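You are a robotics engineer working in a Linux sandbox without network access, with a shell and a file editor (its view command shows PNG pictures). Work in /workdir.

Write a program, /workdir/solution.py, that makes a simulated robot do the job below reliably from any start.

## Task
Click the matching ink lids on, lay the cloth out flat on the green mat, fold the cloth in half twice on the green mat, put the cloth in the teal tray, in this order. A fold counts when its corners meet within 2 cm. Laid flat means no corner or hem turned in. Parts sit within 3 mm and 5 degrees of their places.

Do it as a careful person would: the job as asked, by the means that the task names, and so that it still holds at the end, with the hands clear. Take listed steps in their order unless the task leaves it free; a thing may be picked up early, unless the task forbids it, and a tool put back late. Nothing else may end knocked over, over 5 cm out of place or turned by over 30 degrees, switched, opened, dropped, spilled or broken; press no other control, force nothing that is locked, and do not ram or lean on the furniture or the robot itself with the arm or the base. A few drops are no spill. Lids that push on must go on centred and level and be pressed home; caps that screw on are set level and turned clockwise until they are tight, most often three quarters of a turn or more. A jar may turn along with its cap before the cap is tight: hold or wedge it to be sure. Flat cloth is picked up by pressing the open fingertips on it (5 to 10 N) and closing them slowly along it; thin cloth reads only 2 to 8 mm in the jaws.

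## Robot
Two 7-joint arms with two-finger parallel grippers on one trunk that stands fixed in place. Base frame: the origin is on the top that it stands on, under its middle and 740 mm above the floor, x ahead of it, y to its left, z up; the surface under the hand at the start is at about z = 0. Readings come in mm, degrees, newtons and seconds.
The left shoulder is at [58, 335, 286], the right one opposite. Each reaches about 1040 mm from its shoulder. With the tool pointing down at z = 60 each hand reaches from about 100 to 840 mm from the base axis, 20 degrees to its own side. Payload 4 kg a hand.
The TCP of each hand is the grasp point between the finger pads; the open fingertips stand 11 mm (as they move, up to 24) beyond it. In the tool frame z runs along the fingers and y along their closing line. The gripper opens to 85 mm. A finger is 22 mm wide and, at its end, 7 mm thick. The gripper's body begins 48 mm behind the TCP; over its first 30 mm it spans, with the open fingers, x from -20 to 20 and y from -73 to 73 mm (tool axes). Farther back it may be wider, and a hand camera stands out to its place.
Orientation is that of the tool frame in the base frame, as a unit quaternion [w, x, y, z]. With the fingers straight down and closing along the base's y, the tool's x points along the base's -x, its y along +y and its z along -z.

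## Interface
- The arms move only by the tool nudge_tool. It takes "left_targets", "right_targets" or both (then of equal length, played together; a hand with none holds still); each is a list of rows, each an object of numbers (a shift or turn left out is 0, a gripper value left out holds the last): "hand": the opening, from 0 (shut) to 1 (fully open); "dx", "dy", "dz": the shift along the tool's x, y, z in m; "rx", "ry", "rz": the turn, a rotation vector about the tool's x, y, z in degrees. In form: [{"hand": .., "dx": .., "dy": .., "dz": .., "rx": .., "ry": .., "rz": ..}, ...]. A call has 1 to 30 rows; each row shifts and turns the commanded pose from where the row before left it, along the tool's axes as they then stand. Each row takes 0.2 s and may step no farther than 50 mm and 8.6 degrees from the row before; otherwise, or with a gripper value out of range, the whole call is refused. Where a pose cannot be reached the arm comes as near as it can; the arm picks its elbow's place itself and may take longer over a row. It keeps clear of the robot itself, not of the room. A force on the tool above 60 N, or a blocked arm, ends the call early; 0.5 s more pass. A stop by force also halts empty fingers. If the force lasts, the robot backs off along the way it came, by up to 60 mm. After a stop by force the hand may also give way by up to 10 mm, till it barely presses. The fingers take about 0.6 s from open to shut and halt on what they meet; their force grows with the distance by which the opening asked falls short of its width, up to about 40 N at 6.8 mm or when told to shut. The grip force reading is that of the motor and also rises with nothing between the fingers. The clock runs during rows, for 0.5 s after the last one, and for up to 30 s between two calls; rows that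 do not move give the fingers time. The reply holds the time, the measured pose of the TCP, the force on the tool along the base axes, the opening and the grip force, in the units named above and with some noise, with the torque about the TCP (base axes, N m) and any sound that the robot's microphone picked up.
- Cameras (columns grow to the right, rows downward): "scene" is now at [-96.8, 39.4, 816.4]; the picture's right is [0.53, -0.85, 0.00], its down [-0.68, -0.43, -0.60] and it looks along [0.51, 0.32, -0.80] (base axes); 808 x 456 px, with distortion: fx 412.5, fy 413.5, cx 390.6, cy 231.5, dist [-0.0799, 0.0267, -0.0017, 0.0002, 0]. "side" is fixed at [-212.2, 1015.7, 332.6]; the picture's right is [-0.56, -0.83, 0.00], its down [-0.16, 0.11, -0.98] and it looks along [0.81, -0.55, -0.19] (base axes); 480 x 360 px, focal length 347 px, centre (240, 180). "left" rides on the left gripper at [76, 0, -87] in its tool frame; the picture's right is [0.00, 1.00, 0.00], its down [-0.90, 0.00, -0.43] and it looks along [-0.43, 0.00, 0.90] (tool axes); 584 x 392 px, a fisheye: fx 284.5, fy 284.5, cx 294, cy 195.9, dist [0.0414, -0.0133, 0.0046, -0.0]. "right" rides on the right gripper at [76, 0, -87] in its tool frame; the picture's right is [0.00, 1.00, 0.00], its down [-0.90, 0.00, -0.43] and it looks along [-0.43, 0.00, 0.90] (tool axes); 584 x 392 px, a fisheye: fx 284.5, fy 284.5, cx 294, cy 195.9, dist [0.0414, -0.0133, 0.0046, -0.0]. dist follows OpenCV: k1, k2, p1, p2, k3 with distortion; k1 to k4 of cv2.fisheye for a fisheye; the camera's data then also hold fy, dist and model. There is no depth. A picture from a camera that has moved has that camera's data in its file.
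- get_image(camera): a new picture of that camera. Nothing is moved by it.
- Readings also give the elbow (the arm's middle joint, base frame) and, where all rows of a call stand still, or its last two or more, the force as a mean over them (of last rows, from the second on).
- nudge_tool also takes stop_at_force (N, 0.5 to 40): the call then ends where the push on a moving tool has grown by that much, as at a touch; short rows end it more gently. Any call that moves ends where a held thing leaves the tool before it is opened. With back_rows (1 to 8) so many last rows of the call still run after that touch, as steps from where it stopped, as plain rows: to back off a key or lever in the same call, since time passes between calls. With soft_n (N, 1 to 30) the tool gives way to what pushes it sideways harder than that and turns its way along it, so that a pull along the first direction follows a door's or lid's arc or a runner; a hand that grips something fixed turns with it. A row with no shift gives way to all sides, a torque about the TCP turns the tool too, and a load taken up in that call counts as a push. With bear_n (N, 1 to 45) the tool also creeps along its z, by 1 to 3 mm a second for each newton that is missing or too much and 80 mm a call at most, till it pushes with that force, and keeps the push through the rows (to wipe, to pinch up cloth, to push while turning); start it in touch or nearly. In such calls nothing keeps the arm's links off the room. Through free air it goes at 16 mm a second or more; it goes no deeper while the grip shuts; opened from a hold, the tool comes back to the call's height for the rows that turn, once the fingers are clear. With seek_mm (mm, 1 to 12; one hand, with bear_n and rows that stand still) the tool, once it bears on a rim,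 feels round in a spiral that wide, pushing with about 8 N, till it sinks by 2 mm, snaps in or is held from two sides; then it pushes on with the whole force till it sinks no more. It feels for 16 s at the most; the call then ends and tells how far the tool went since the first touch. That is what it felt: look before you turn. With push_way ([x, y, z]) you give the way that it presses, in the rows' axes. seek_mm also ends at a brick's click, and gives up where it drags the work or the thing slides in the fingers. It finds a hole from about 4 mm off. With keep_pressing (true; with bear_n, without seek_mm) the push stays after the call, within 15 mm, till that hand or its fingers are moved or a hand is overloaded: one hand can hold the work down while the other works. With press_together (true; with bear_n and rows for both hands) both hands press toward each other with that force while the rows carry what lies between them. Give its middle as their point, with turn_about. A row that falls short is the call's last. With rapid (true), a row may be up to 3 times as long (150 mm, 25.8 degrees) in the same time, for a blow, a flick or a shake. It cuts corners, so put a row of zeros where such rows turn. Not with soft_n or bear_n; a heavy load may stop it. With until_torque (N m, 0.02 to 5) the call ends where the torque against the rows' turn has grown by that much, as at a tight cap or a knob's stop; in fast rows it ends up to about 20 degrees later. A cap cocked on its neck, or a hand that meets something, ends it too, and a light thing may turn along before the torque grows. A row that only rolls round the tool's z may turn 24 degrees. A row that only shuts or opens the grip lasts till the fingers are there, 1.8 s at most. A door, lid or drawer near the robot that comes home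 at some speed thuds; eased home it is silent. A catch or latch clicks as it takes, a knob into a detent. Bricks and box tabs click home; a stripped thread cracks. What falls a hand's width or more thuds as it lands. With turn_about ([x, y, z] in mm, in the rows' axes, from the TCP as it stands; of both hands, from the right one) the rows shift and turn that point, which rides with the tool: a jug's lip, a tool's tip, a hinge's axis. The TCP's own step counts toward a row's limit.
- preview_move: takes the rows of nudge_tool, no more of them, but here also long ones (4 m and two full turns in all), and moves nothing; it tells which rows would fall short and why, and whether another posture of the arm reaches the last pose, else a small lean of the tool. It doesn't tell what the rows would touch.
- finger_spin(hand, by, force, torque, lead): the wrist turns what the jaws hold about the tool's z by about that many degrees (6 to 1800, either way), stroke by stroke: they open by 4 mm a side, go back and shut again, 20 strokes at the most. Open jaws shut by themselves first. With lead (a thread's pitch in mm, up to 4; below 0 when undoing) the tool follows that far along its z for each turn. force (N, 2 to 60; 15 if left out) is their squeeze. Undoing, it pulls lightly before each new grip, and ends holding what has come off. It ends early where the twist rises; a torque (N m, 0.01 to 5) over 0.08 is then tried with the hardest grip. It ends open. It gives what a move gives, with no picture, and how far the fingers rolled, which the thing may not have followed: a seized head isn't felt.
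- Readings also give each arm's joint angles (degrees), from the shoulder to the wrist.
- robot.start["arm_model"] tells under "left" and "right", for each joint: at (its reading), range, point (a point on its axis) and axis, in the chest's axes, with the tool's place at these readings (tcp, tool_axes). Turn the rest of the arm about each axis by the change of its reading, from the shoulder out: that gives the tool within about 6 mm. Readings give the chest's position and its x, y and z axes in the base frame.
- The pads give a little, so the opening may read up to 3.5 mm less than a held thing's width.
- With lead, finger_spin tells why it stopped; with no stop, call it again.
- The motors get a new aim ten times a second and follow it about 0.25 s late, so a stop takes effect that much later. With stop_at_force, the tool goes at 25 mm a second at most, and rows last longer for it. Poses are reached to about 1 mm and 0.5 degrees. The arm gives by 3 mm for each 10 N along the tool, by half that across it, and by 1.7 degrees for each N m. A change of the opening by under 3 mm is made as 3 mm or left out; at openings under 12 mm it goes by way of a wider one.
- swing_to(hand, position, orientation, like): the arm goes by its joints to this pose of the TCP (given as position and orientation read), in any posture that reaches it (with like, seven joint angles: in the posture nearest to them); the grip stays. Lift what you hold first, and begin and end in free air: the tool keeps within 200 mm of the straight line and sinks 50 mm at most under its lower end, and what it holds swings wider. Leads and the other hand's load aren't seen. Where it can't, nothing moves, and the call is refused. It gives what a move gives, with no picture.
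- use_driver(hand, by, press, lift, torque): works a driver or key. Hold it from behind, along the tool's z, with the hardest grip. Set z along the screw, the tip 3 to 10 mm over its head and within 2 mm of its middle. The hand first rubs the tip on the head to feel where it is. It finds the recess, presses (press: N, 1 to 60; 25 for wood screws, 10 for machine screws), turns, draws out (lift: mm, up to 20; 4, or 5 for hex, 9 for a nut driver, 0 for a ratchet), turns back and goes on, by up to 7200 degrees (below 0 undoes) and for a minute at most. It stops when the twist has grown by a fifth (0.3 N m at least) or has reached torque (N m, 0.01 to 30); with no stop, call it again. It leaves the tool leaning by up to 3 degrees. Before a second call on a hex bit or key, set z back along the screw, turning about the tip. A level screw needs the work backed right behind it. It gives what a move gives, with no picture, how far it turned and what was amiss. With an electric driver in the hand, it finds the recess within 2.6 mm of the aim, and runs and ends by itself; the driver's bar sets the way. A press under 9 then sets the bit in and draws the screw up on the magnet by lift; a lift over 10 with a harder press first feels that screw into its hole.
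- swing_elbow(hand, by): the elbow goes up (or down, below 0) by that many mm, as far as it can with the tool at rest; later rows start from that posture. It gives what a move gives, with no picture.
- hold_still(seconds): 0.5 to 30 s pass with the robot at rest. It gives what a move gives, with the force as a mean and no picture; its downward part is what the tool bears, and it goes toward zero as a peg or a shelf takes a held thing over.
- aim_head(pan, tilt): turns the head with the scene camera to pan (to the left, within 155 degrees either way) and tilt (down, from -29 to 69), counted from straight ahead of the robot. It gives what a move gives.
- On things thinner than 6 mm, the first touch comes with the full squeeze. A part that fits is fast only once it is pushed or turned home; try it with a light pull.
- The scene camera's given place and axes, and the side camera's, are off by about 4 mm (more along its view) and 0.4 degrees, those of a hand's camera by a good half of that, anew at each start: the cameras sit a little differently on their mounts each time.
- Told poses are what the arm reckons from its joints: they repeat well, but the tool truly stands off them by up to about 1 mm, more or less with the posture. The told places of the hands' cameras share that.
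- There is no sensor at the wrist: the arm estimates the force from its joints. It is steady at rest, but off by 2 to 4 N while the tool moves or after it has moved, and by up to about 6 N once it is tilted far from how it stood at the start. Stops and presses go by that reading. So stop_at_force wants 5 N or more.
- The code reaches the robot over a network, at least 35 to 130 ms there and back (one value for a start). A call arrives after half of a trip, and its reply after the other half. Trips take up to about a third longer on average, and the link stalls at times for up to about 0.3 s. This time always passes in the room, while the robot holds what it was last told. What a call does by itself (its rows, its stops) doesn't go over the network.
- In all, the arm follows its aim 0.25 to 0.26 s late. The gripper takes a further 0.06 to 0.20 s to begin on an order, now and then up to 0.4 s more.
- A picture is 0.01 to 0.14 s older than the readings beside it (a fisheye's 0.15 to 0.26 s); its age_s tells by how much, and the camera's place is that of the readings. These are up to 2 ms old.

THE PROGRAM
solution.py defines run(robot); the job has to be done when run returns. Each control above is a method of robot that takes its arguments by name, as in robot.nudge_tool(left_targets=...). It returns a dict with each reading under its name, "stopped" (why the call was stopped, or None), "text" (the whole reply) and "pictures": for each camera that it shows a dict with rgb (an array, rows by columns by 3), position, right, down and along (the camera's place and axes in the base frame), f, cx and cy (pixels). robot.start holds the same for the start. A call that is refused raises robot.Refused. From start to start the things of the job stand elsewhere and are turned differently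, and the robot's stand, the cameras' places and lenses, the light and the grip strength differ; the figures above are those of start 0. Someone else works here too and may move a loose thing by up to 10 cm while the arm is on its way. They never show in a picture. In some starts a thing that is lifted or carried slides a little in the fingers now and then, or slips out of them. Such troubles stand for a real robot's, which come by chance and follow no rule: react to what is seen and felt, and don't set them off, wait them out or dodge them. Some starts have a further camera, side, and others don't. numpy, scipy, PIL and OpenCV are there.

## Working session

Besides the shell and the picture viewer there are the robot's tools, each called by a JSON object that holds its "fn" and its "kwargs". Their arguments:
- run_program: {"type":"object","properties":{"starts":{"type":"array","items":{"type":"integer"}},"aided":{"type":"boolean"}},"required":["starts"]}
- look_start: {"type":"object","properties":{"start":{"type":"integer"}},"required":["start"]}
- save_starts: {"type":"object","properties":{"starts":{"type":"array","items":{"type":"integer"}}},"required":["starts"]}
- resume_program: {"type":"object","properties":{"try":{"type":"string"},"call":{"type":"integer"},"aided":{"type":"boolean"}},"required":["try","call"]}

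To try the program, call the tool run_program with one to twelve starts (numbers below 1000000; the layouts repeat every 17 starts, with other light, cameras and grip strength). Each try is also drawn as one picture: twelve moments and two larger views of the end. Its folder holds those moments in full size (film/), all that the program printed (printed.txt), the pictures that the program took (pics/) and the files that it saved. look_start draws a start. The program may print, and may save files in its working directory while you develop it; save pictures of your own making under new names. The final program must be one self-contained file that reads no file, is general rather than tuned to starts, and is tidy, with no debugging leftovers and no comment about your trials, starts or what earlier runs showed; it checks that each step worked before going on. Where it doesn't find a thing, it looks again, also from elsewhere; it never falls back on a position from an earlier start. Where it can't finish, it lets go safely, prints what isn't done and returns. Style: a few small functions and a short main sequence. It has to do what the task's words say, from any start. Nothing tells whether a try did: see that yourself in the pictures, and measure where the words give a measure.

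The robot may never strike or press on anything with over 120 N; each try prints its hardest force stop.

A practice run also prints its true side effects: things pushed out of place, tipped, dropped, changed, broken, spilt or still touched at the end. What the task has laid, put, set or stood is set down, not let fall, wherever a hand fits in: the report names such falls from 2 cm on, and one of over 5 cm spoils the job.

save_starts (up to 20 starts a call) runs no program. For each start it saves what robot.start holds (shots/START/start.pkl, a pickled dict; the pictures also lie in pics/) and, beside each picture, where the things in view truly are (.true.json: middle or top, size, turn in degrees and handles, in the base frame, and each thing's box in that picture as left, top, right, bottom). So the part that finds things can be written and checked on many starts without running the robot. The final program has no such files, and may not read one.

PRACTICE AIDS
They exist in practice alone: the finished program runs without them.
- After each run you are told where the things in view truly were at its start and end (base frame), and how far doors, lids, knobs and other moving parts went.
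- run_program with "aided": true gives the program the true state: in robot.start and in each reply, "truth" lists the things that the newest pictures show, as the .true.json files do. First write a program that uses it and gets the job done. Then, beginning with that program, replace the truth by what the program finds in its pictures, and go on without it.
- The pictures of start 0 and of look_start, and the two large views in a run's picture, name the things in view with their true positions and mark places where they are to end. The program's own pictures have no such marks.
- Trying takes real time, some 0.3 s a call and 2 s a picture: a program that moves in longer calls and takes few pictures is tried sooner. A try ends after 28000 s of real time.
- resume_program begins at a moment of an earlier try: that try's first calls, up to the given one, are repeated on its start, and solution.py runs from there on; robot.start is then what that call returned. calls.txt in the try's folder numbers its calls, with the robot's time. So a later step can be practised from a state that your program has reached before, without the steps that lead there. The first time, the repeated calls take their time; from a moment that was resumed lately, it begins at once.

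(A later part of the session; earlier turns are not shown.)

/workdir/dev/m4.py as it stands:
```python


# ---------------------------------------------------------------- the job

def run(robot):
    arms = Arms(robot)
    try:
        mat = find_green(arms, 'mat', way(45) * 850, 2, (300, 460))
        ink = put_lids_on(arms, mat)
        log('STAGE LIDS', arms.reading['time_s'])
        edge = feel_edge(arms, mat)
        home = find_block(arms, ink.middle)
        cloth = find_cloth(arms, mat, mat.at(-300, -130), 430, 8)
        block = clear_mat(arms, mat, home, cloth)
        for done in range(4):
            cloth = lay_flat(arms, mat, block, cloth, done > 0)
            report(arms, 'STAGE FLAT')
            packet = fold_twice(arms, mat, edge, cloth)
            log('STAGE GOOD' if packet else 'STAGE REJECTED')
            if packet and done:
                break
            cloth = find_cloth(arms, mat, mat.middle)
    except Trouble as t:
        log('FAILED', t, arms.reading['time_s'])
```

View /tmp/a.png

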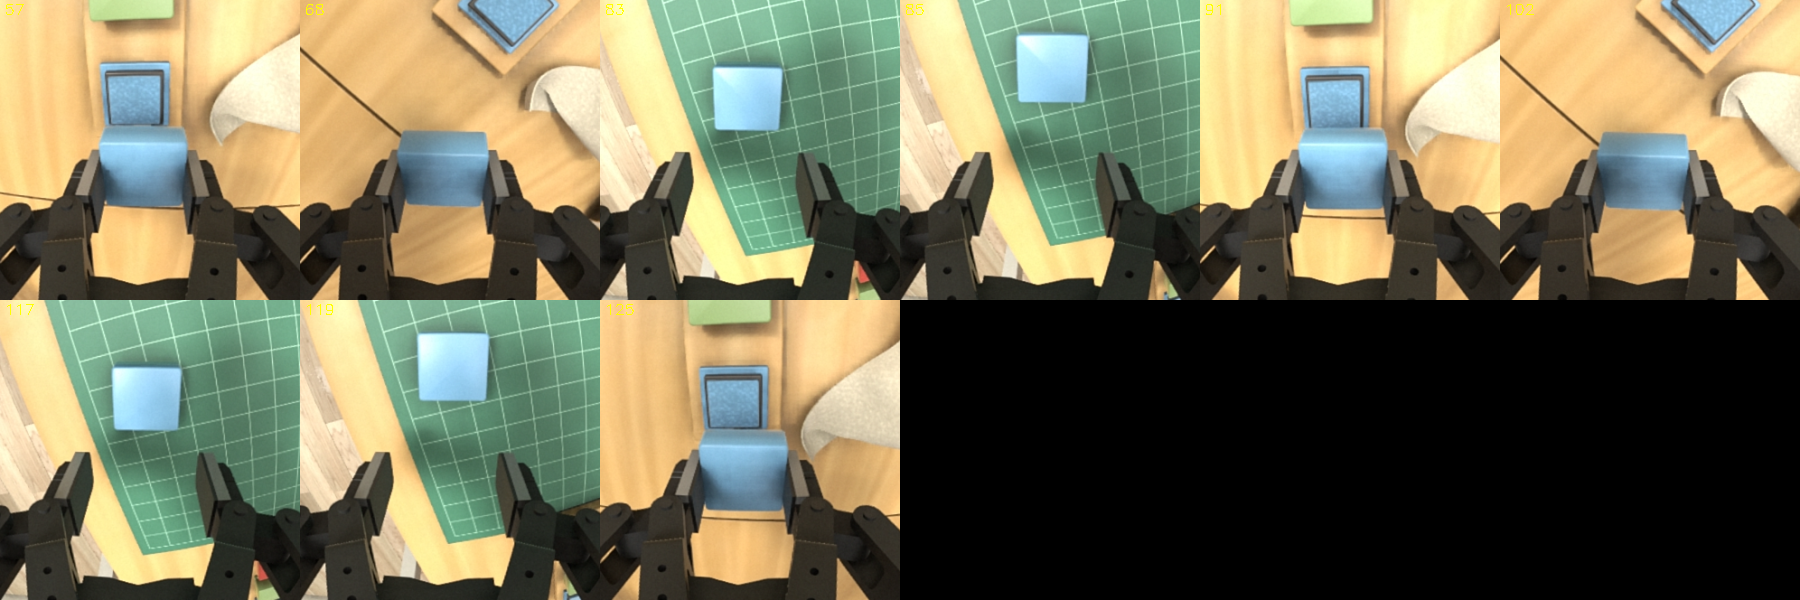

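```bash
cd /workdir; wc -l dev/core.py dev/vision.py dev/lids.py dev/table.py dev/cloth.py dev/m3.py dev/m4.py; cat dev/t.sh; cat dev/par.py; cat dev/core.py
```

```text
  218 dev/core.py
   87 dev/vision.py
  261 dev/lids.py
  103 dev/table.py
  686 dev/cloth.py
   33 dev/m3.py
   24 dev/m4.py
 1412 total
cd /workdir; (cat dev/par.py dev/$1; echo "P.update($2)") > /tmp/main.py; bash dev/build.sh /tmp/main.py >/dev/null


P = dict(passes=4, rope=305, jut=13, depth=23, rounds=7, inset=18, opening=46, slack=6, tilt=25, release=60, peek=True, open1=38, in1R=24, in1L=14, runup=410, span1=250,
         insets=(36, 26, 20), short=-1, grip2=70, z2=17, lean2=45, apex=0.28, tl=0.6, tol1=15, tol2=22, beyond=17, zc=-2, thick4=5,
         bites=((24, 1.8), (24, 1.0), (26, 2.6), (24, 1.8), (28, 1.4), (24, 1.8), (24, 1.0), (24, 1.8)), bite2=32, nose=26, final=52, tows=4)
import pickle  #DBG
import time  #DBG
from itertools import combinations, product

import cv2
import numpy as np
from scipy import ndimage, optimize
from scipy.spatial.transform import Rotation

_log = open('log.txt', 'w')  #DBG
def log(*a): _log.write(' '.join(str(np.round(v, 1).tolist() if isinstance(v, (np.ndarray, float)) else v) for v in a) + '\n'); _log.flush()  #DBG

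L, R = 'left', 'right'
SHOULDER = {L: np.array([58., 335., 286.]), R: np.array([58., -335., 286.])}
WRIST_BACK = 310            # from the TCP to the wrist, mm
UPPER_ARM, FOREARM = 420, 314
REACH = (256, 720)          # usable distance of the wrist from the shoulder, mm
FINGERTIP = 24              # how far the shut fingertips stand beyond the TCP, mm


class Trouble(Exception):
    """A step did not go as it should."""


# ---------------------------------------------------------------- geometry

def unit(v):
    return np.asarray(v, float) / np.linalg.norm(v)


def way(degrees):
    return np.array([np.cos(np.radians(degrees)), np.sin(np.radians(degrees))])


def heading(v):
    return np.degrees(np.arctan2(v[1], v[0]))


def wrap(angle, period=360):
    return (angle + period / 2) % period - period / 2


def gap(a, b):
    return np.linalg.norm(np.subtract(a, b), axis=-1)


def outward(hand, xy):
    return heading(xy - SHOULDER[hand][:2])


def attitude(yaw, tilt, roll=0.0):
    """Fingers down with the camera on the side yaw; tilt leans the fingertips to that side, roll to its left."""
    return Rotation.from_euler('ZYX', [yaw, -tilt, 180 + roll], degrees=True)


def pose(xy, z, yaw, tilt=0.0, roll=0.0, beyond=FINGERTIP):
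    """The pose (x, y, z, yaw, tilt, roll) whose point so far beyond the TCP lies at xy, z."""
    tcp = np.array([*xy, z]) - attitude(yaw, tilt, roll).apply([0, 0, beyond])
    return np.array([*tcp, yaw, tilt, roll])


def wrist(hand, p):
    """Where the wrist is in pose p, seen from the shoulder."""
    return p[:3] - attitude(*p[3:]).apply([0, 0, WRIST_BACK]) - SHOULDER[hand]


def elbow_circle(w):
    """The middle of the circle on which the elbow lies for a wrist at w, and the way to its top."""
    along = (w @ w + UPPER_ARM ** 2 - FOREARM ** 2) / (2 * w @ w) * w
    return along, unit([0, 0, 1] - w[2] * w / (w @ w)) * np.sqrt(max(UPPER_ARM ** 2 - along @ along, 1))


def reaches(hand, p):
    """Whether the arm can take pose p with its elbow up and its wrist not bent too far."""
    w = wrist(hand, p)
    bend = unit(w - sum(elbow_circle(w))) @ attitude(*p[3:]).apply([0, 0, 1])
    return REACH[0] <= np.linalg.norm(w) <= REACH[1] and abs(wrap(p[3] - heading(w))) < 135 and bend > -0.2


def unwound(hand, p):
    """The same pose, its yaw counted so that the last joint stays within its range."""
    middle = heading(wrist(hand, p))
    return np.array([*p[:3], middle + wrap(p[3] - middle), *p[4:]])


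def kept_in_reach(hand, p):
    """Pose p, shifted level towards or away from the shoulder if the arm can't get there."""
    w = wrist(hand, p)
    span = np.clip(np.linalg.norm(w), REACH[0] - 2, REACH[1] + 6)
    level = unit(w[:2]) * np.sqrt(max(span ** 2 - w[2] ** 2, 1))
    return p + np.r_[level - w[:2], 0, 0, 0, 0]


def row(a, b, opening):
    """The row of nudge_tool that leads from pose a to pose b."""
    back = attitude(*a[3:]).inv()
    values = [*back.apply((b - a)[:3]) / 1000, *(back * attitude(*b[3:])).as_rotvec(degrees=True)]
    step = dict(zip(('dx', 'dy', 'dz', 'rx', 'ry', 'rz'), map(float, values)))
    return step if opening is None else {**step, 'hand': float(opening) / 85}


# ---------------------------------------------------------------- the arms

class Arms:
    """The robot, with the poses that its hands were last told to take."""

    def __init__(self, robot):
        self.robot = robot
        self.reading = robot.start
        self.aim = {hand: self.pose(hand) for hand in SHOULDER}
        self.heard = ''
        self.n = 0  #DBG
        self.truth = {t['name']: t for t in robot.start.get('truth', [])}  #DBG
        self.rng = np.random.default_rng(int(abs(robot.start['left_position'][0] * 1000 + robot.start['right_position'][2] * 10 + robot.start['left_position'][1] * 77)))  #DBG

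    def pose(self, hand):
        w, x, y, z = self.reading[hand + '_orientation']
        yaw, pitch, roll = Rotation.from_quat([x, y, z, w]).as_euler('ZYX', degrees=True)
        return unwound(hand, np.array([*self.reading[hand + '_position'], yaw, -pitch, wrap(roll - 180)]))

    def tip(self, hand):
        p = self.pose(hand)
        return p[:3] + attitude(*p[3:]).apply([0, 0, FINGERTIP])

    def opening(self, hand):
        return self.reading[hand + '_grip_width']

    def squeeze(self, *hands):
        """Shut the fingers and wait till they have come to rest."""
        for _ in range(4):
            before = {hand: self.opening(hand) for hand in hands}
            self.nudge({hand: [{'hand': 0}] * 2 for hand in hands})
            if all(self.opening(hand) > before[hand] - 2 for hand in hands):
                return

    def look(self, camera):
        reply = self.robot.get_image(camera=camera)  #DBG
        self.n += 1  #DBG
        self.truth.update({t['name']: t for t in reply.get('truth', [])})  #DBG
        c = self.truth.get('cloth', {})  #DBG
        log(f'[{self.n}] picture {camera}', c.get('own_corners'), c.get('lies_open'), c.get('top_z'))  #DBG
        pickle.dump((reply['pictures'][camera], self.truth, {k: v for k, v in self.reading.items() if k not in ('pictures', 'truth', 'arm_model')}), open(f'look{self.n:03d}_{camera}.pkl', 'wb'))  #DBG
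        return reply['pictures'][camera]  #DBG
        return self.robot.get_image(camera=camera)['pictures'][camera]

    def nudge(self, rows, **options):
        self.reading = self.robot.nudge_tool(**{hand + '_targets': rows[hand] for hand in rows}, **options)
        self.heard += ''.join(line for line in self.reading['text'].splitlines() if line.startswith('heard'))
        self.n += 1  #DBG
        r = self.reading  #DBG
        if r['time_s'] > P.get('cap', 1e9): log('FAILED time cap'); raise SystemExit  #DBG
        log(f"[{self.n}] t={r['time_s']}", *[f"{h[0]} n={len(rows[h])} p={np.round(self.pose(h), 1).tolist()} F={r[h + '_force']} w={r[h + '_grip_width']} gf={r[h + '_finger_force']}" for h in rows], [l[:170] for l in r['text'].split('\n') if not l.startswith(('left_', 'right_', 'left joints', 'right joints', 'time_s', 'chest', 'head'))] or '')  #DBG

    def move(self, *stages, step=45.0, **options):
        """Pass through the stages, each {hand: pose or (pose, opening)}; true if the hands arrived."""
        rows = {hand: [] for hand in stages[0]}
        for stage in stages:
            goals = {hand: goal if isinstance(goal, tuple) else (goal, None) for hand, goal in stage.items()}
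            for poses in self._path({hand: unwound(hand, p) for hand, (p, _) in goals.items()}, step):
                for hand, p in poses.items():
                    rows[hand].append(row(self.aim[hand], p, goals[hand][1]))
                    self.aim[hand] = p
        for first in range(0, len(rows[hand]), 30):
            self.nudge({hand: rows[hand][first:first + 30] for hand in rows}, **options)
            if self.reading['stopped']:
                break
        astray = [hand for hand in rows if self.reading['stopped'] or self._astray(hand)]
        for hand in astray:
            log('   resync', hand, self.pose(hand) - self.aim[hand])  #DBG
            self.aim[hand] = self.pose(hand)
        return not astray

    def go(self, hand, *goals, **options):
        return self.move(*({hand: goal} for goal in goals), **options)

    def halted(self, *stages, **options):
        """Move; true if something stopped the move."""
        self.move(*stages, **options)
        return bool(self.reading['stopped'])

    def insist(self, *stages, **options):
        """Move, and go on to the last stage if the move ended only because the cloth left a hand."""
        arrived = self.move(*stages, **options)
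        for _ in range(2):
            if not arrived and 'left the tool' in (self.reading['stopped'] or ''):
                arrived = self.move(stages[-1], **options)
        return arrived

    def ease(self, hand):
        """Take the push off a hand that bears on something, leaving it where it is."""
        push = max(self.reading[hand + '_force'][2] - 3, 0)
        self.aim[hand] = self.pose(hand) - [0, 0, 0.3 * push, 0, 0, 0]
        self.go(hand, self.pose(hand))
        self.aim[hand] = self.pose(hand)

    def raise_elbows(self):
        """Bring back up an elbow that has swung out sideways, where it could meet the room."""
        for hand in SHOULDER:
            middle, top = elbow_circle(wrist(hand, self.pose(hand)))
            elbow = self.reading[hand + '_elbow'] - SHOULDER[hand] - middle
            if unit(elbow) @ unit(top) < 0.9:
                self.reading = self.robot.swing_elbow(hand=hand, by=float(max(top[2] - elbow[2], 10)))
                self.n += 1  #DBG
                log(f'[{self.n}] ELBOW', hand, elbow, top, self.reading[hand + '_elbow'] - SHOULDER[hand] - middle, self.reading[hand + '_joint angles'], self.reading['text'][-300:].replace('\n', ' '))  #DBG

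    def _astray(self, hand):
        give = 3 + 1.5 * max(np.linalg.norm(self.reading[hand + '_force']) - 1, 0)
        return np.abs(self.pose(hand) - self.aim[hand]).max() > give

    def _path(self, goals, step):
        """Evenly spaced poses from the present aims to the goals, none too far from the one before."""
        for count in range(1, 400):
            path = [{hand: kept_in_reach(hand, self.aim[hand] + (goal - self.aim[hand]) * t)
                     for hand, goal in goals.items()} for t in np.linspace(0, 1, count + 1)[1:]]
            moves = np.diff([[self.aim[hand] for hand in goals]] + [list(p.values()) for p in path], axis=0)
            if np.linalg.norm(moves[..., :3], axis=-1).max() <= step and np.linalg.norm(moves[..., 3:], axis=-1).max() <= 8:
                return path
        raise Trouble('no way to that pose')
```

```bash
cd /workdir; cat dev/cloth.py | head -420
```

```text
# ---------------------------------------------------------------- looking round

CAMERA = (76, 0, -87)                        # a hand's camera, in the tool frame
PARKED = pose((330, -200), 220, 20)          # where the right hand waits
CLOTH = np.array([277., 316.])               # the cloth's sides, mm


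def look_down(arms, xy, yaw, height):
    """A picture from the left hand's camera that has xy in the middle of its clear part."""
    for tilt in range(10, 60, 2):
        eye = np.r_[xy - height * np.tan(np.radians(tilt - 9.5)) * way(yaw), height]
        p = np.r_[eye - attitude(yaw, tilt).apply(CAMERA), yaw, tilt, 0]
        if reaches(L, p):
            break
    arms.raise_elbows()
    arms.insist(*[{L: (p, 85), R: (PARKED, 85)}] * 3)
    return arms.look(L)


def find_green(arms, name, near, z, sides):
    """Look for the mat or the tray near a place, then beside it, and measure it from above."""
    for aside in (0, 120, -120):
        far = look_down(arms, near + way(135) * aside, 45, 450)
        for picture in (far, None):
            rough = green_thing(picture or arms.look('scene'), near, z, sides)
            close = rough and green_thing(look_down(arms, rough.middle, rough.yaw, 450), rough.middle, z, sides)
            if close:
                return close
    raise Trouble(f'the {name} cannot be found')


def find_cloth(arms, mat, near, height=470, z=4):
    """Look for the cloth near a place, then elsewhere, till it is seen whole."""
    for xy in (near, mat.middle, mat.at(-300, -130), mat.at(0, -230), mat.at(-500, -100)):
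        for _ in range(2):
            view = View(look_down(arms, xy, mat.yaw, height), xy, 300, z, 1.5)
            mask = cloth_mask(view, mat)
            if mask is None:
                break
            cloth = Cloth(view, mask)
            log('   cloth', mat.own(cloth.middle), f'{100 * cloth.area / CLOTH.prod():.0f}', cloth.whole, mat.own(cloth.corners()))  #DBG
            if cloth.whole and gap(cloth.middle, xy) < 120:
                return cloth
            xy, height = cloth.middle, 500
    raise Trouble('the cloth cannot be found')


# ---------------------------------------------------------------- the block of ink pads

def find_block(arms, near):
    for aside in (0, 60, -60):
        ink = ink_things(look_down(arms, near + aside * way(135), 45, 400), LID_ON_PAD[1][1])
        if not ink:
            arms.go(L, pose((400, 560), 300, 45))
            ink = ink_things(arms.look('scene'), LID_ON_PAD[1][1])
        if ink:
            log('   block', ink.middle, ink.yaw)  #DBG
            return Frame(ink.middle, ink.yaw, BLOCK)
    raise Trouble('the block of ink pads cannot be found')


def move_block(arms, block, goal):
    """Take the block by its long sides and set it down with its middle at goal, turned as it was."""
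    for _ in range(4):
        yaw = 20 + wrap(block.yaw - 20, 180)
        tilt = min(over(L, xy, 0, yaw)[4] for xy in (block.middle, goal))
        at = lambda xy, z, opening: (over(L, xy, z - sink(opening), yaw, tilt), opening)
        arms.go(L, at(block.middle, 70, 85))
        if arms.go(L, at(block.middle, 40, 85)) and arms.go(L, at(block.middle, 4, 85), step=5, stop_at_force=10):
            arms.go(L, at(block.middle, 3, 58), at(block.middle, 3, 58))
            arms.go(L, (arms.aim[L], 0))
            held = arms.aim[L]
            shift = np.r_[goal - block.middle, 0, 0, 0, 0]
            if abs(arms.opening(L) - BLOCK[1]) < 6:
                arms.go(L, held + [0, 0, 8, 0, 0, 0], held + shift + [0, 0, 8, 0, 0, 0], step=20)
                arms.go(L, raised(arms.aim[L] - [0, 0, 11, 0, 0, 0], 0), step=2, stop_at_force=10)
        arms.go(L, (arms.aim[L], 85))
        arms.go(L, raised(arms.aim[L], 100))
        block = find_block(arms, goal)
        if gap(block.middle, goal) < 12:
            return block
    raise Trouble('the block of ink pads could not be moved')


def clear_mat(arms, mat, block, cloth):
    """If the block stands on the mat, set it beside it; returns where the block is then."""
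    if mat.outside(rectangle(block.middle, block.yaw, *BLOCK)).min() > 5:
        return block
    spots = [mat.at(-mat.size[0] / 2 - a, b) for a in (125, 165) for b in (80, 110, 50)]
    return move_block(arms, block, max(spots, key=lambda xy: min(Frame(xy, block.yaw, BLOCK).outside(cloth.outline).min(), 50)))


# ---------------------------------------------------------------- handling cloth

PRESS = {L: 9, R: 14}                        # how far the fingertips are aimed into what they press on, mm
WALL = -325                                  # the hands stay to the left of this, in the mat's axes


def sink(opening):
    """How much higher the fingertips stand when open than when shut."""
    return 13 * (opening / 85) ** 2.4


def over(hand, xy, z, yaw, tilt=0, roll=0):
    """The pose with the shut fingertips' lowest edge at xy, z, as near that tilt as the arm reaches."""
    poses = (pose(xy, z + 11 * abs(np.sin(np.radians(t))), yaw, t, roll) for t in sorted(range(-60, 75), key=lambda t: abs(t - tilt)))
    return next((p for p in poses if reaches(hand, p)), pose(xy, z, yaw, 30))


def turned_to(xy, z, turn, opening):
    """The pose of a tool so turned that has the lowest corner of its fingertips at xy, z."""
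    low = np.abs(turn.as_matrix()[2, :2]) @ (11, opening / 2 + 6)
    yaw, pitch, roll = turn.as_euler('ZYX', degrees=True)
    return pose(xy, z + low - sink(opening), yaw, -pitch, wrap(roll - 180))


def leaning(xy, z, yaw):
    """The goal with the left fingertips at xy, z, the tool leaning away from the shoulder as far as the reach asks."""
    axis = np.r_[way(outward(L, xy) - 90), 0]
    for lean in range(80):
        p = turned_to(xy, z, Rotation.from_rotvec(axis * lean, degrees=True) * attitude(yaw, 0), 0)
        if np.linalg.norm(wrist(L, p)) <= REACH[1]:
            break
    return {L: p}


def held(hand, xy, z, bar, splay=0, lean=0, opening=0):
    """The goal with the fingertips' lowest corner at xy, z: tilted along the bar, then leant about it as the reach asks."""
    for angle in sorted(range(-70, 70), key=lambda angle: abs(angle - lean)) + [lean]:
        turn = Rotation.from_rotvec(np.r_[way(bar), 0] * -angle, degrees=True) * attitude(bar, splay)
        p = turned_to(xy, z, turn, opening)
        if reaches(hand, p):
            break
    return p, opening


class Grip:
    """The fingertips of one hand on the cloth: where they meet, with which yaw and tilt, and from which opening."""

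    def __init__(self, hand, xy, yaw, tilt=0, opening=50, floor=2):
        self.hand, self.xy, self.yaw, self.opening, self.floor = hand, xy, yaw, opening, floor
        self.tilt = over(hand, xy, floor - 15, yaw, tilt)[4]

    def at(self, z, opening=0, shift=0, roll=0):
        """The goal that has the fingertips so high above the floor, and shifted so far."""
        return over(self.hand, self.xy + shift, self.floor + z - sink(opening), self.yaw, self.tilt, roll), opening

    def closing(self, share, z=None):
        """The goal with this share of the opening left, pressing unless a height is given."""
        return self.at(z or -PRESS[self.hand], share * self.opening if share > 0.25 else 0)


def pinch(arms, grips):
    """Press the open fingertips on the cloth and close them along it; true if all hands hold cloth."""
    at = lambda share, z=None: {g.hand: g.closing(share, z) for g in grips}
    if arms.halted(at(1, 110), at(1, 50)) or arms.halted(at(1, 25), at(1, 8), at(1, -2), at(1), step=26):
        return False
    log('NOTE', [arms.reading[g.hand + '_force'] for g in grips])  #DBG
    arms.insist(*map(at, np.linspace(0.9, 0.2, 8)))
    arms.squeeze(*at(0))
    log('GRIP', [(arms.opening(g.hand), g.tilt) for g in grips])  #DBG
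    return holds_cloth(arms, grips)


def holds_cloth(arms, grips):
    return all(1 < arms.opening(g.hand) < 20 for g in grips)


def unpinch(arms, grips):
    """Undo a pinch: press down, open the fingertips along the cloth and lift them."""
    stages = [{g.hand: g.closing(share) for g in grips} for share in np.linspace(0.3, 1, 8)]
    if not arms.halted({g.hand: g.closing(0) for g in grips}, step=15):
        arms.insist(stages[0])
        arms.move(*stages[1:])
    let_go(arms, [g.hand for g in grips], grips[0].opening)


def let_go(arms, hands, opening):
    arms.insist({hand: (arms.aim[hand], opening) for hand in hands})
    arms.insist({hand: raised(arms.aim[hand], 130) for hand in hands}, step=30)


def drag(arms, mat, strokes):
    """Slide the cloth under the shut fingertips, held as upright as the reach allows; each stroke is a start and a shift."""
    def at(share, z):
        places = {hand: start + share * shift for hand, (start, shift) in strokes.items()}
        return {hand: (over(hand, xy, z + 2 * (mat.outside(xy) < 5) - (hand == R), outward(hand, xy)), 0) for hand, xy in places.items()}

    if not (arms.halted(at(0, 110), at(0, 45)) or arms.halted(at(0, 8), at(0, -1.5), step=20)):
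        arms.move(*(at(share, -1.5) for share in (0.25, 0.5, 0.75, 1)), step=10)
        log('NOTE drag', [(arms.reading[hand + '_force'][2], arms.aim[hand][4].round()) for hand in strokes])  #DBG
    arms.insist({hand: raised(arms.aim[hand], 80) for hand in strokes})


# ---------------------------------------------------------------- laying the cloth out

def off_block(xy, yaw, block):
    """The place nearest xy at which the open fingers don't touch the block."""
    while block.outside(rectangle(xy, yaw, 22, 66)).min() < 6:
        xy = xy + 2 * unit(xy - block.at(np.clip(block.own(xy)[0], -80, 80), 0))
    return xy


def facing(cloth, mat, ends):
    """The way that a side of the cloth faces, as the nearest of the mat's own axes."""
    out = way(heading(ends[1] - ends[0]) + 90)
    a, b = mat.axes @ out * np.sign(out @ (np.mean(ends, 0) - cloth.middle))
    return np.array([np.sign(a), 0] if abs(a) > abs(b) else [0, np.sign(b)])


def clear_grip(mat, block, hand, xy, yaw, tilt):
    """A grip near xy that keeps the fingers off the block, the hand's body above it, and the wrist off the wall."""
    a, b = mat.own(off_block(xy, yaw, block))
    xy = mat.at(a, max(b, WALL))
    tilt = min(tilt, max(0, int(a + 600) // 6)) if hand == R else tilt
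    yaw = outward(hand, xy) + np.clip(wrap(yaw - outward(hand, xy)), -125, 125)
    for turn in np.linspace(0, wrap(outward(hand, xy) - yaw), 20):
        grip = Grip(hand, xy, yaw + turn, tilt, P['opening'], 2 * (mat.outside(xy) < 0))
        if mat.own((wrist(hand, grip.at(0)[0]) + SHOULDER[hand])[:2])[1] > WALL - 1 and grip.tilt < 48:
            break
    return grip


def spread(arms, mat, block, ends, out, span, finish=None):
    """Take the cloth at the ends of a side, let it hang and draw it out flat the way that side faces.

    A side that runs along the mat is drawn across the mat; one that runs across it, along the free table beside it.
    """
    along = np.abs(out[::-1])
    ends = dict(zip((R, L), sorted(ends, key=lambda xy: mat.own(xy) @ along)))
    turn = wrap(heading(ends[L] - ends[R]) - heading(along @ mat.axes))
    lane = np.clip(mat.own(rectangle(block.middle, block.yaw, *BLOCK))[:, 1].min() - 175, -180, -140)
    finish = finish or {(0, 1): (span / 2 - 145, 165), (0, -1): (span / 2 - 145, -190), (-1, 0): (-520, lane), (1, 0): (-230, lane)}[tuple(out)]
    place = lambda hand, back, span: mat.at(*(finish - back * out + (1 if hand == L else -1) * span / 2 * along))
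    yaws = {R: mat.yaw + 18 * (out[1] > 0), L: mat.yaw + 45 * along[1]}
    tilts = {hand: over(hand, place(hand, 0, span), -10, yaws[hand], 15 * along[0])[4] for hand in yaws}
    grips = [clear_grip(mat, block, hand, xy, (yaws[L] if hand == L else mat.yaw) + turn, min(tilts[hand], P['tilt'])) for hand, xy in ends.items()]
    hang = lambda back, z, span: {hand: over(hand, place(hand, back, span), z, yaws[hand], tilts[hand]) for hand in yaws}
    if not pinch(arms, grips):
        let_go(arms, yaws, 50)
        return False
    slack = min(max(gap(*ends.values()), 170), span)
    apart = (slack - gap(*ends.values())) / 2 * unit(ends[L] - ends[R])
    arms.move({g.hand: g.at(130, 0, apart if g.hand == L else -apart) for g in grips}, step=35)
    if not holds_cloth(arms, grips):
        log('NOTE lost at first lift')  #DBG
        arms.insist({g.hand: g.at(15) for g in grips}, step=25)
        let_go(arms, yaws, 50)
        return False
    run_up = P['runup'] if out[1] > 0 else 320
    arms.insist(hang(200, 325, slack), hang(run_up, 325, slack), step=35)
    if not arms.move(hang(run_up, 325, span), step=4, stop_at_force=13):
        span = gap(arms.tip(L), arms.tip(R)) - 12
    log('SPAN', span)  #DBG
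    peek(arms, 'hang')  #DBG
    arms.raise_elbows()
    arms.insist(hang(run_up - 20, 270, span), hang(run_up - 230, 55, span), hang(0, 12, span), step=30)
    unpinch(arms, [Grip(hand, place(hand, 0, span), yaws[hand], tilts[hand], P['release'], 2 * (out[1] > 0)) for hand in yaws])
    return True


def trail(arms, mat, block, cloth, tip, inset):
    """Lift the top layer by a tip and trail the cloth down the free table; what trails last is a true corner."""
    xy, yaw = cloth.within(tip, inset), mat.yaw - 60
    hang = lambda a, z: {L: over(L, mat.at(a, -190), z, yaw)}
    grip = clear_grip(mat, block, L, xy, yaw + wrap(heading(xy - tip) + 90 - yaw, 180), 0)
    grip.opening = 40
    if not (pinch(arms, [grip]) and arms.insist({L: raised(arms.aim[L], 150)}, step=25) and holds_cloth(arms, [grip])):
        let_go(arms, [L], 50)
        return find_cloth(arms, mat, cloth.middle)
    arms.insist({L: raised(arms.aim[L], 250)}, hang(-20, 430), step=35)
    peek(arms, 'shaken')  #DBG
    arms.insist(hang(-400, 60), hang(-540, 12), step=35)
    unpinch(arms, [Grip(L, mat.at(-540, -190), yaw, 0, P['release'], 0)])
    return find_cloth(arms, mat, mat.at(-370, -190), 500)


def open_out(arms, mat, block, cloth):
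    """Bring out the two ends of a hem, however the cloth is folded; returns the cloth and how to take it next.

    Trailed from a corner, the cloth ends in the opposite one; stretched between these two, it lies as a triangle.
    """
    extreme = lambda a, b: cloth.outline[(mat.own(cloth.outline) @ (a, b)).argmax()]
    for tries in range(8):
        cloth = trail(arms, mat, block, cloth, extreme(-1, -1) if mat.outside(cloth.middle) < 0 else extreme(1, 0), P['insets'][tries % 3])
        log('NOTE rope', gap(extreme(-1, 0), extreme(1, 0)))  #DBG
        if mat.own(extreme(-1, 0))[0] < -500 and gap(extreme(-1, 0), extreme(1, 0)) > P['rope']:
            spread(arms, mat, block, [cloth.within(extreme(a, 0), 22) for a in (-1, 1)], np.array([0, -1]), 380, (-370, -265))
            cloth = find_cloth(arms, mat, mat.at(-370, -200), 500)
            side = extreme(-1, 0), extreme(-0.35, 1)
            log('NOTE hem', gap(*side), cloth.area / CLOTH.prod() * 100)  #DBG
            if gap(*side) > 200 and cloth.area > 0.36 * CLOTH.prod():
                return cloth, ([cloth.within(end, 20) for end in side], np.array([-1, 0]), CLOTH[int(gap(*side) > 295)] - 42)
    return cloth, next_hold(cloth, mat, np.zeros(2))


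def best_side(cloth, mat, last):
    """The side to take next: with square corners, in reach, and not the one that was just held."""
    corners = cloth.corners()

    def merit(ends):
        out = facing(cloth, mat, ends)
        reach = gap(ends, SHOULDER[R][:2]).min() < 935 and mat.own(ends)[:, 1].min() > WALL - 30
        worth = sum(map(cloth.squareness, ends)) + 0.15 * abs(out[1]) - 0.3 * (out @ last > 0) + 2 * reach
        log('   side', out, np.array([cloth.squareness(e) * 100 for e in ends]), gap(*ends), round(worth, 2))  #DBG
        return worth

    return max((corners[[i - 1, i]] for i in range(4)), key=merit)


def flat_frame(cloth, mat):
    """The rectangle that the cloth would cover if its straight hems stayed where they are."""
    def misfit(p):
        outside = Frame(p[:2], p[2], size).outside(cloth.outline[::3])
        return np.sum(np.maximum(outside - 2, 0) / 3 - 1 / (1 + (outside / 4) ** 2))

    around = Frame.round(cloth.outline, mat.yaw)
    size = CLOTH if around.size[0] < 296 else CLOTH[::-1]
    fits = [optimize.minimize(misfit, np.r_[around.at(*(size - around.size) / 2 * sign), around.yaw], method='Powell')
            for sign in product((-1, 1), repeat=2)]
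    best = min(fits, key=lambda fit: fit.fun).x
    return Frame(best[:2], best[2], size)


def flaws(cloth, frame):
    """Where the outline falls short of the flat cloth's: by how much, the place and the way out; worst first."""
    found = []
    for a, b in product((-1, 0, 1), repeat=2):
        if a or b:
            ideal, out = frame.at(*frame.size / 2 * (a, b)), unit(np.array([a, b]) @ frame.axes)
            edge = cloth.outline[gap(cloth.outline, ideal).argmin()]
            found.append(((ideal - edge) @ out - 3 * abs(a * b), edge, out))
    return sorted(found, key=lambda flaw: -flaw[0])


def lies_flat(cloth, frame):
    """Whether the outline follows the flat cloth's all the way round."""
    log('   flat?', -frame.outside(cloth.outline).min(), frame.outside(cloth.outline).max())  #DBG
    outside = frame.outside(cloth.outline)
    return outside.min() > -9.5 and outside.max() < 15


def place_for(frame, mat):
    """Where on the mat the flat cloth belongs: at its near right corner, which both hands reach best."""
    return Frame(mat.at(*(frame.size - mat.size) / 2 + (22, 20)), mat.yaw, frame.size)


def in_place(cloth, mat):
    own = mat.own(cloth.corners())
    return mat.outside(cloth.outline).max() < -5 and np.sort(own[:, 0])[1] < -145


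def slide(arms, mat, cloth, frame, b):
    """Pull the cloth by its left or right hem till its middle is at b; what is tucked under behind rolls out."""
    side = 1 if b > mat.own(frame.middle)[1] else -1
    goal = Frame(mat.at(mat.own(place_for(frame, mat).middle)[0], b), mat.yaw, frame.size)
    own, strokes = frame.own(cloth.outline), {}
    for hand, end in ((R, -1), (L, 1)):
        cornered = gap(own, frame.size / 2 * (end, side)).min() < 12
        a, hem = own[np.argmax(side * own[:, 1] - 3 * np.abs(end * own[:, 0] - frame.size[0] / 2 + (25 if cornered else 65)))]
        start = frame.at(a, hem - side * 18)
        strokes[hand] = (start, goal.at(a, side * (frame.size[1] / 2 - 18)) - start)
    log('SLIDE', side, round(b), [(mat.own(s[0]).round().tolist(), (s[1] @ mat.axes.T).round().tolist()) for s in strokes.values()])  #DBG
    drag(arms, mat, strokes)


def brush(arms, corner, inward, far):
    """Stroke outwards over a corner, from so far within it, and press its tip down."""
    at = lambda far, z: (over(L, corner + far * inward, z, outward(L, corner)), 0)
    arms.go(L, raised(arms.aim[L], 70), at(far, 50))
    arms.go(L, *([at(far, 7), at(22, 6)] if far > 40 else [at(far, 28)]), at(9, 1), at(9, 50), step=14)


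def smooth(arms, mat, cloth):
    """Slide the cloth off the mat and back on either side, so that the mat's edges turn out tucked hems."""
    patted = False
    for done in range(P['rounds'] + 2):
        if cloth.area < 0.62 * CLOTH.prod() or mat.outside(cloth.middle) > 0:
            break
        frame = flat_frame(cloth, mat)
        flat, b = lies_flat(cloth, frame), mat.own(frame.middle)[1]
        log('FLAWS', mat.own(frame.middle), frame.yaw - mat.yaw, frame.size, [(round(f[0]), frame.own(frame.middle + f[2]).round().astype(int).tolist()) for f in flaws(cloth, frame)])  #DBG
        ready, beyond = flat and in_place(cloth, mat), (mat.size[1] - frame.size[1]) / 2 + 54
        if ready and patted:
            return cloth, True
        patted = ready
        if ready or (done == 4 and not flat):
            for corner in rectangle(frame.middle, frame.yaw, *frame.size):
                if ready or gap(cloth.outline, corner).min() > 14:
                    log('PAT' if ready else 'BRUSH', frame.own(corner))  #DBG
                    brush(arms, corner, unit(frame.middle - corner), 32 if ready else 65)
        elif flat or b > beyond - 25:
            slide(arms, mat, cloth, frame, mat.own(place_for(frame, mat).middle)[1])
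        elif done < P['rounds'] - 1:
            slide(arms, mat, cloth, frame, beyond if b < -30 else -beyond)
        else:
            break
        cloth = find_cloth(arms, mat, mat.middle)
    return cloth, False


def next_hold(cloth, mat, last):
    """The two places to pinch, the way that their side faces, and how far apart they will be when it is taut."""
    if cloth.area < 0.42 * CLOTH.prod():
        side = cloth.horns()
        return [cloth.within(end, 22) for end in side], facing(cloth, mat, side), P['span1']
    side = best_side(cloth, mat, last)
    out, along = facing(cloth, mat, side), unit(side[1] - side[0])
    ends = side + P['inset'] * way(heading(along) + 90) + [18 * along, -18 * along]
    return ends, out, CLOTH[int(gap(*side) > 290 or out[0] != 0)] - 39 - P['slack']


def lay_flat(arms, mat, block, cloth, folded):
    """Spread the cloth from one side after another; where that leads nowhere, open it out anew."""
    cloth, flat = smooth(arms, mat, cloth)
    for done in range(5):
        if flat:
            return cloth
```

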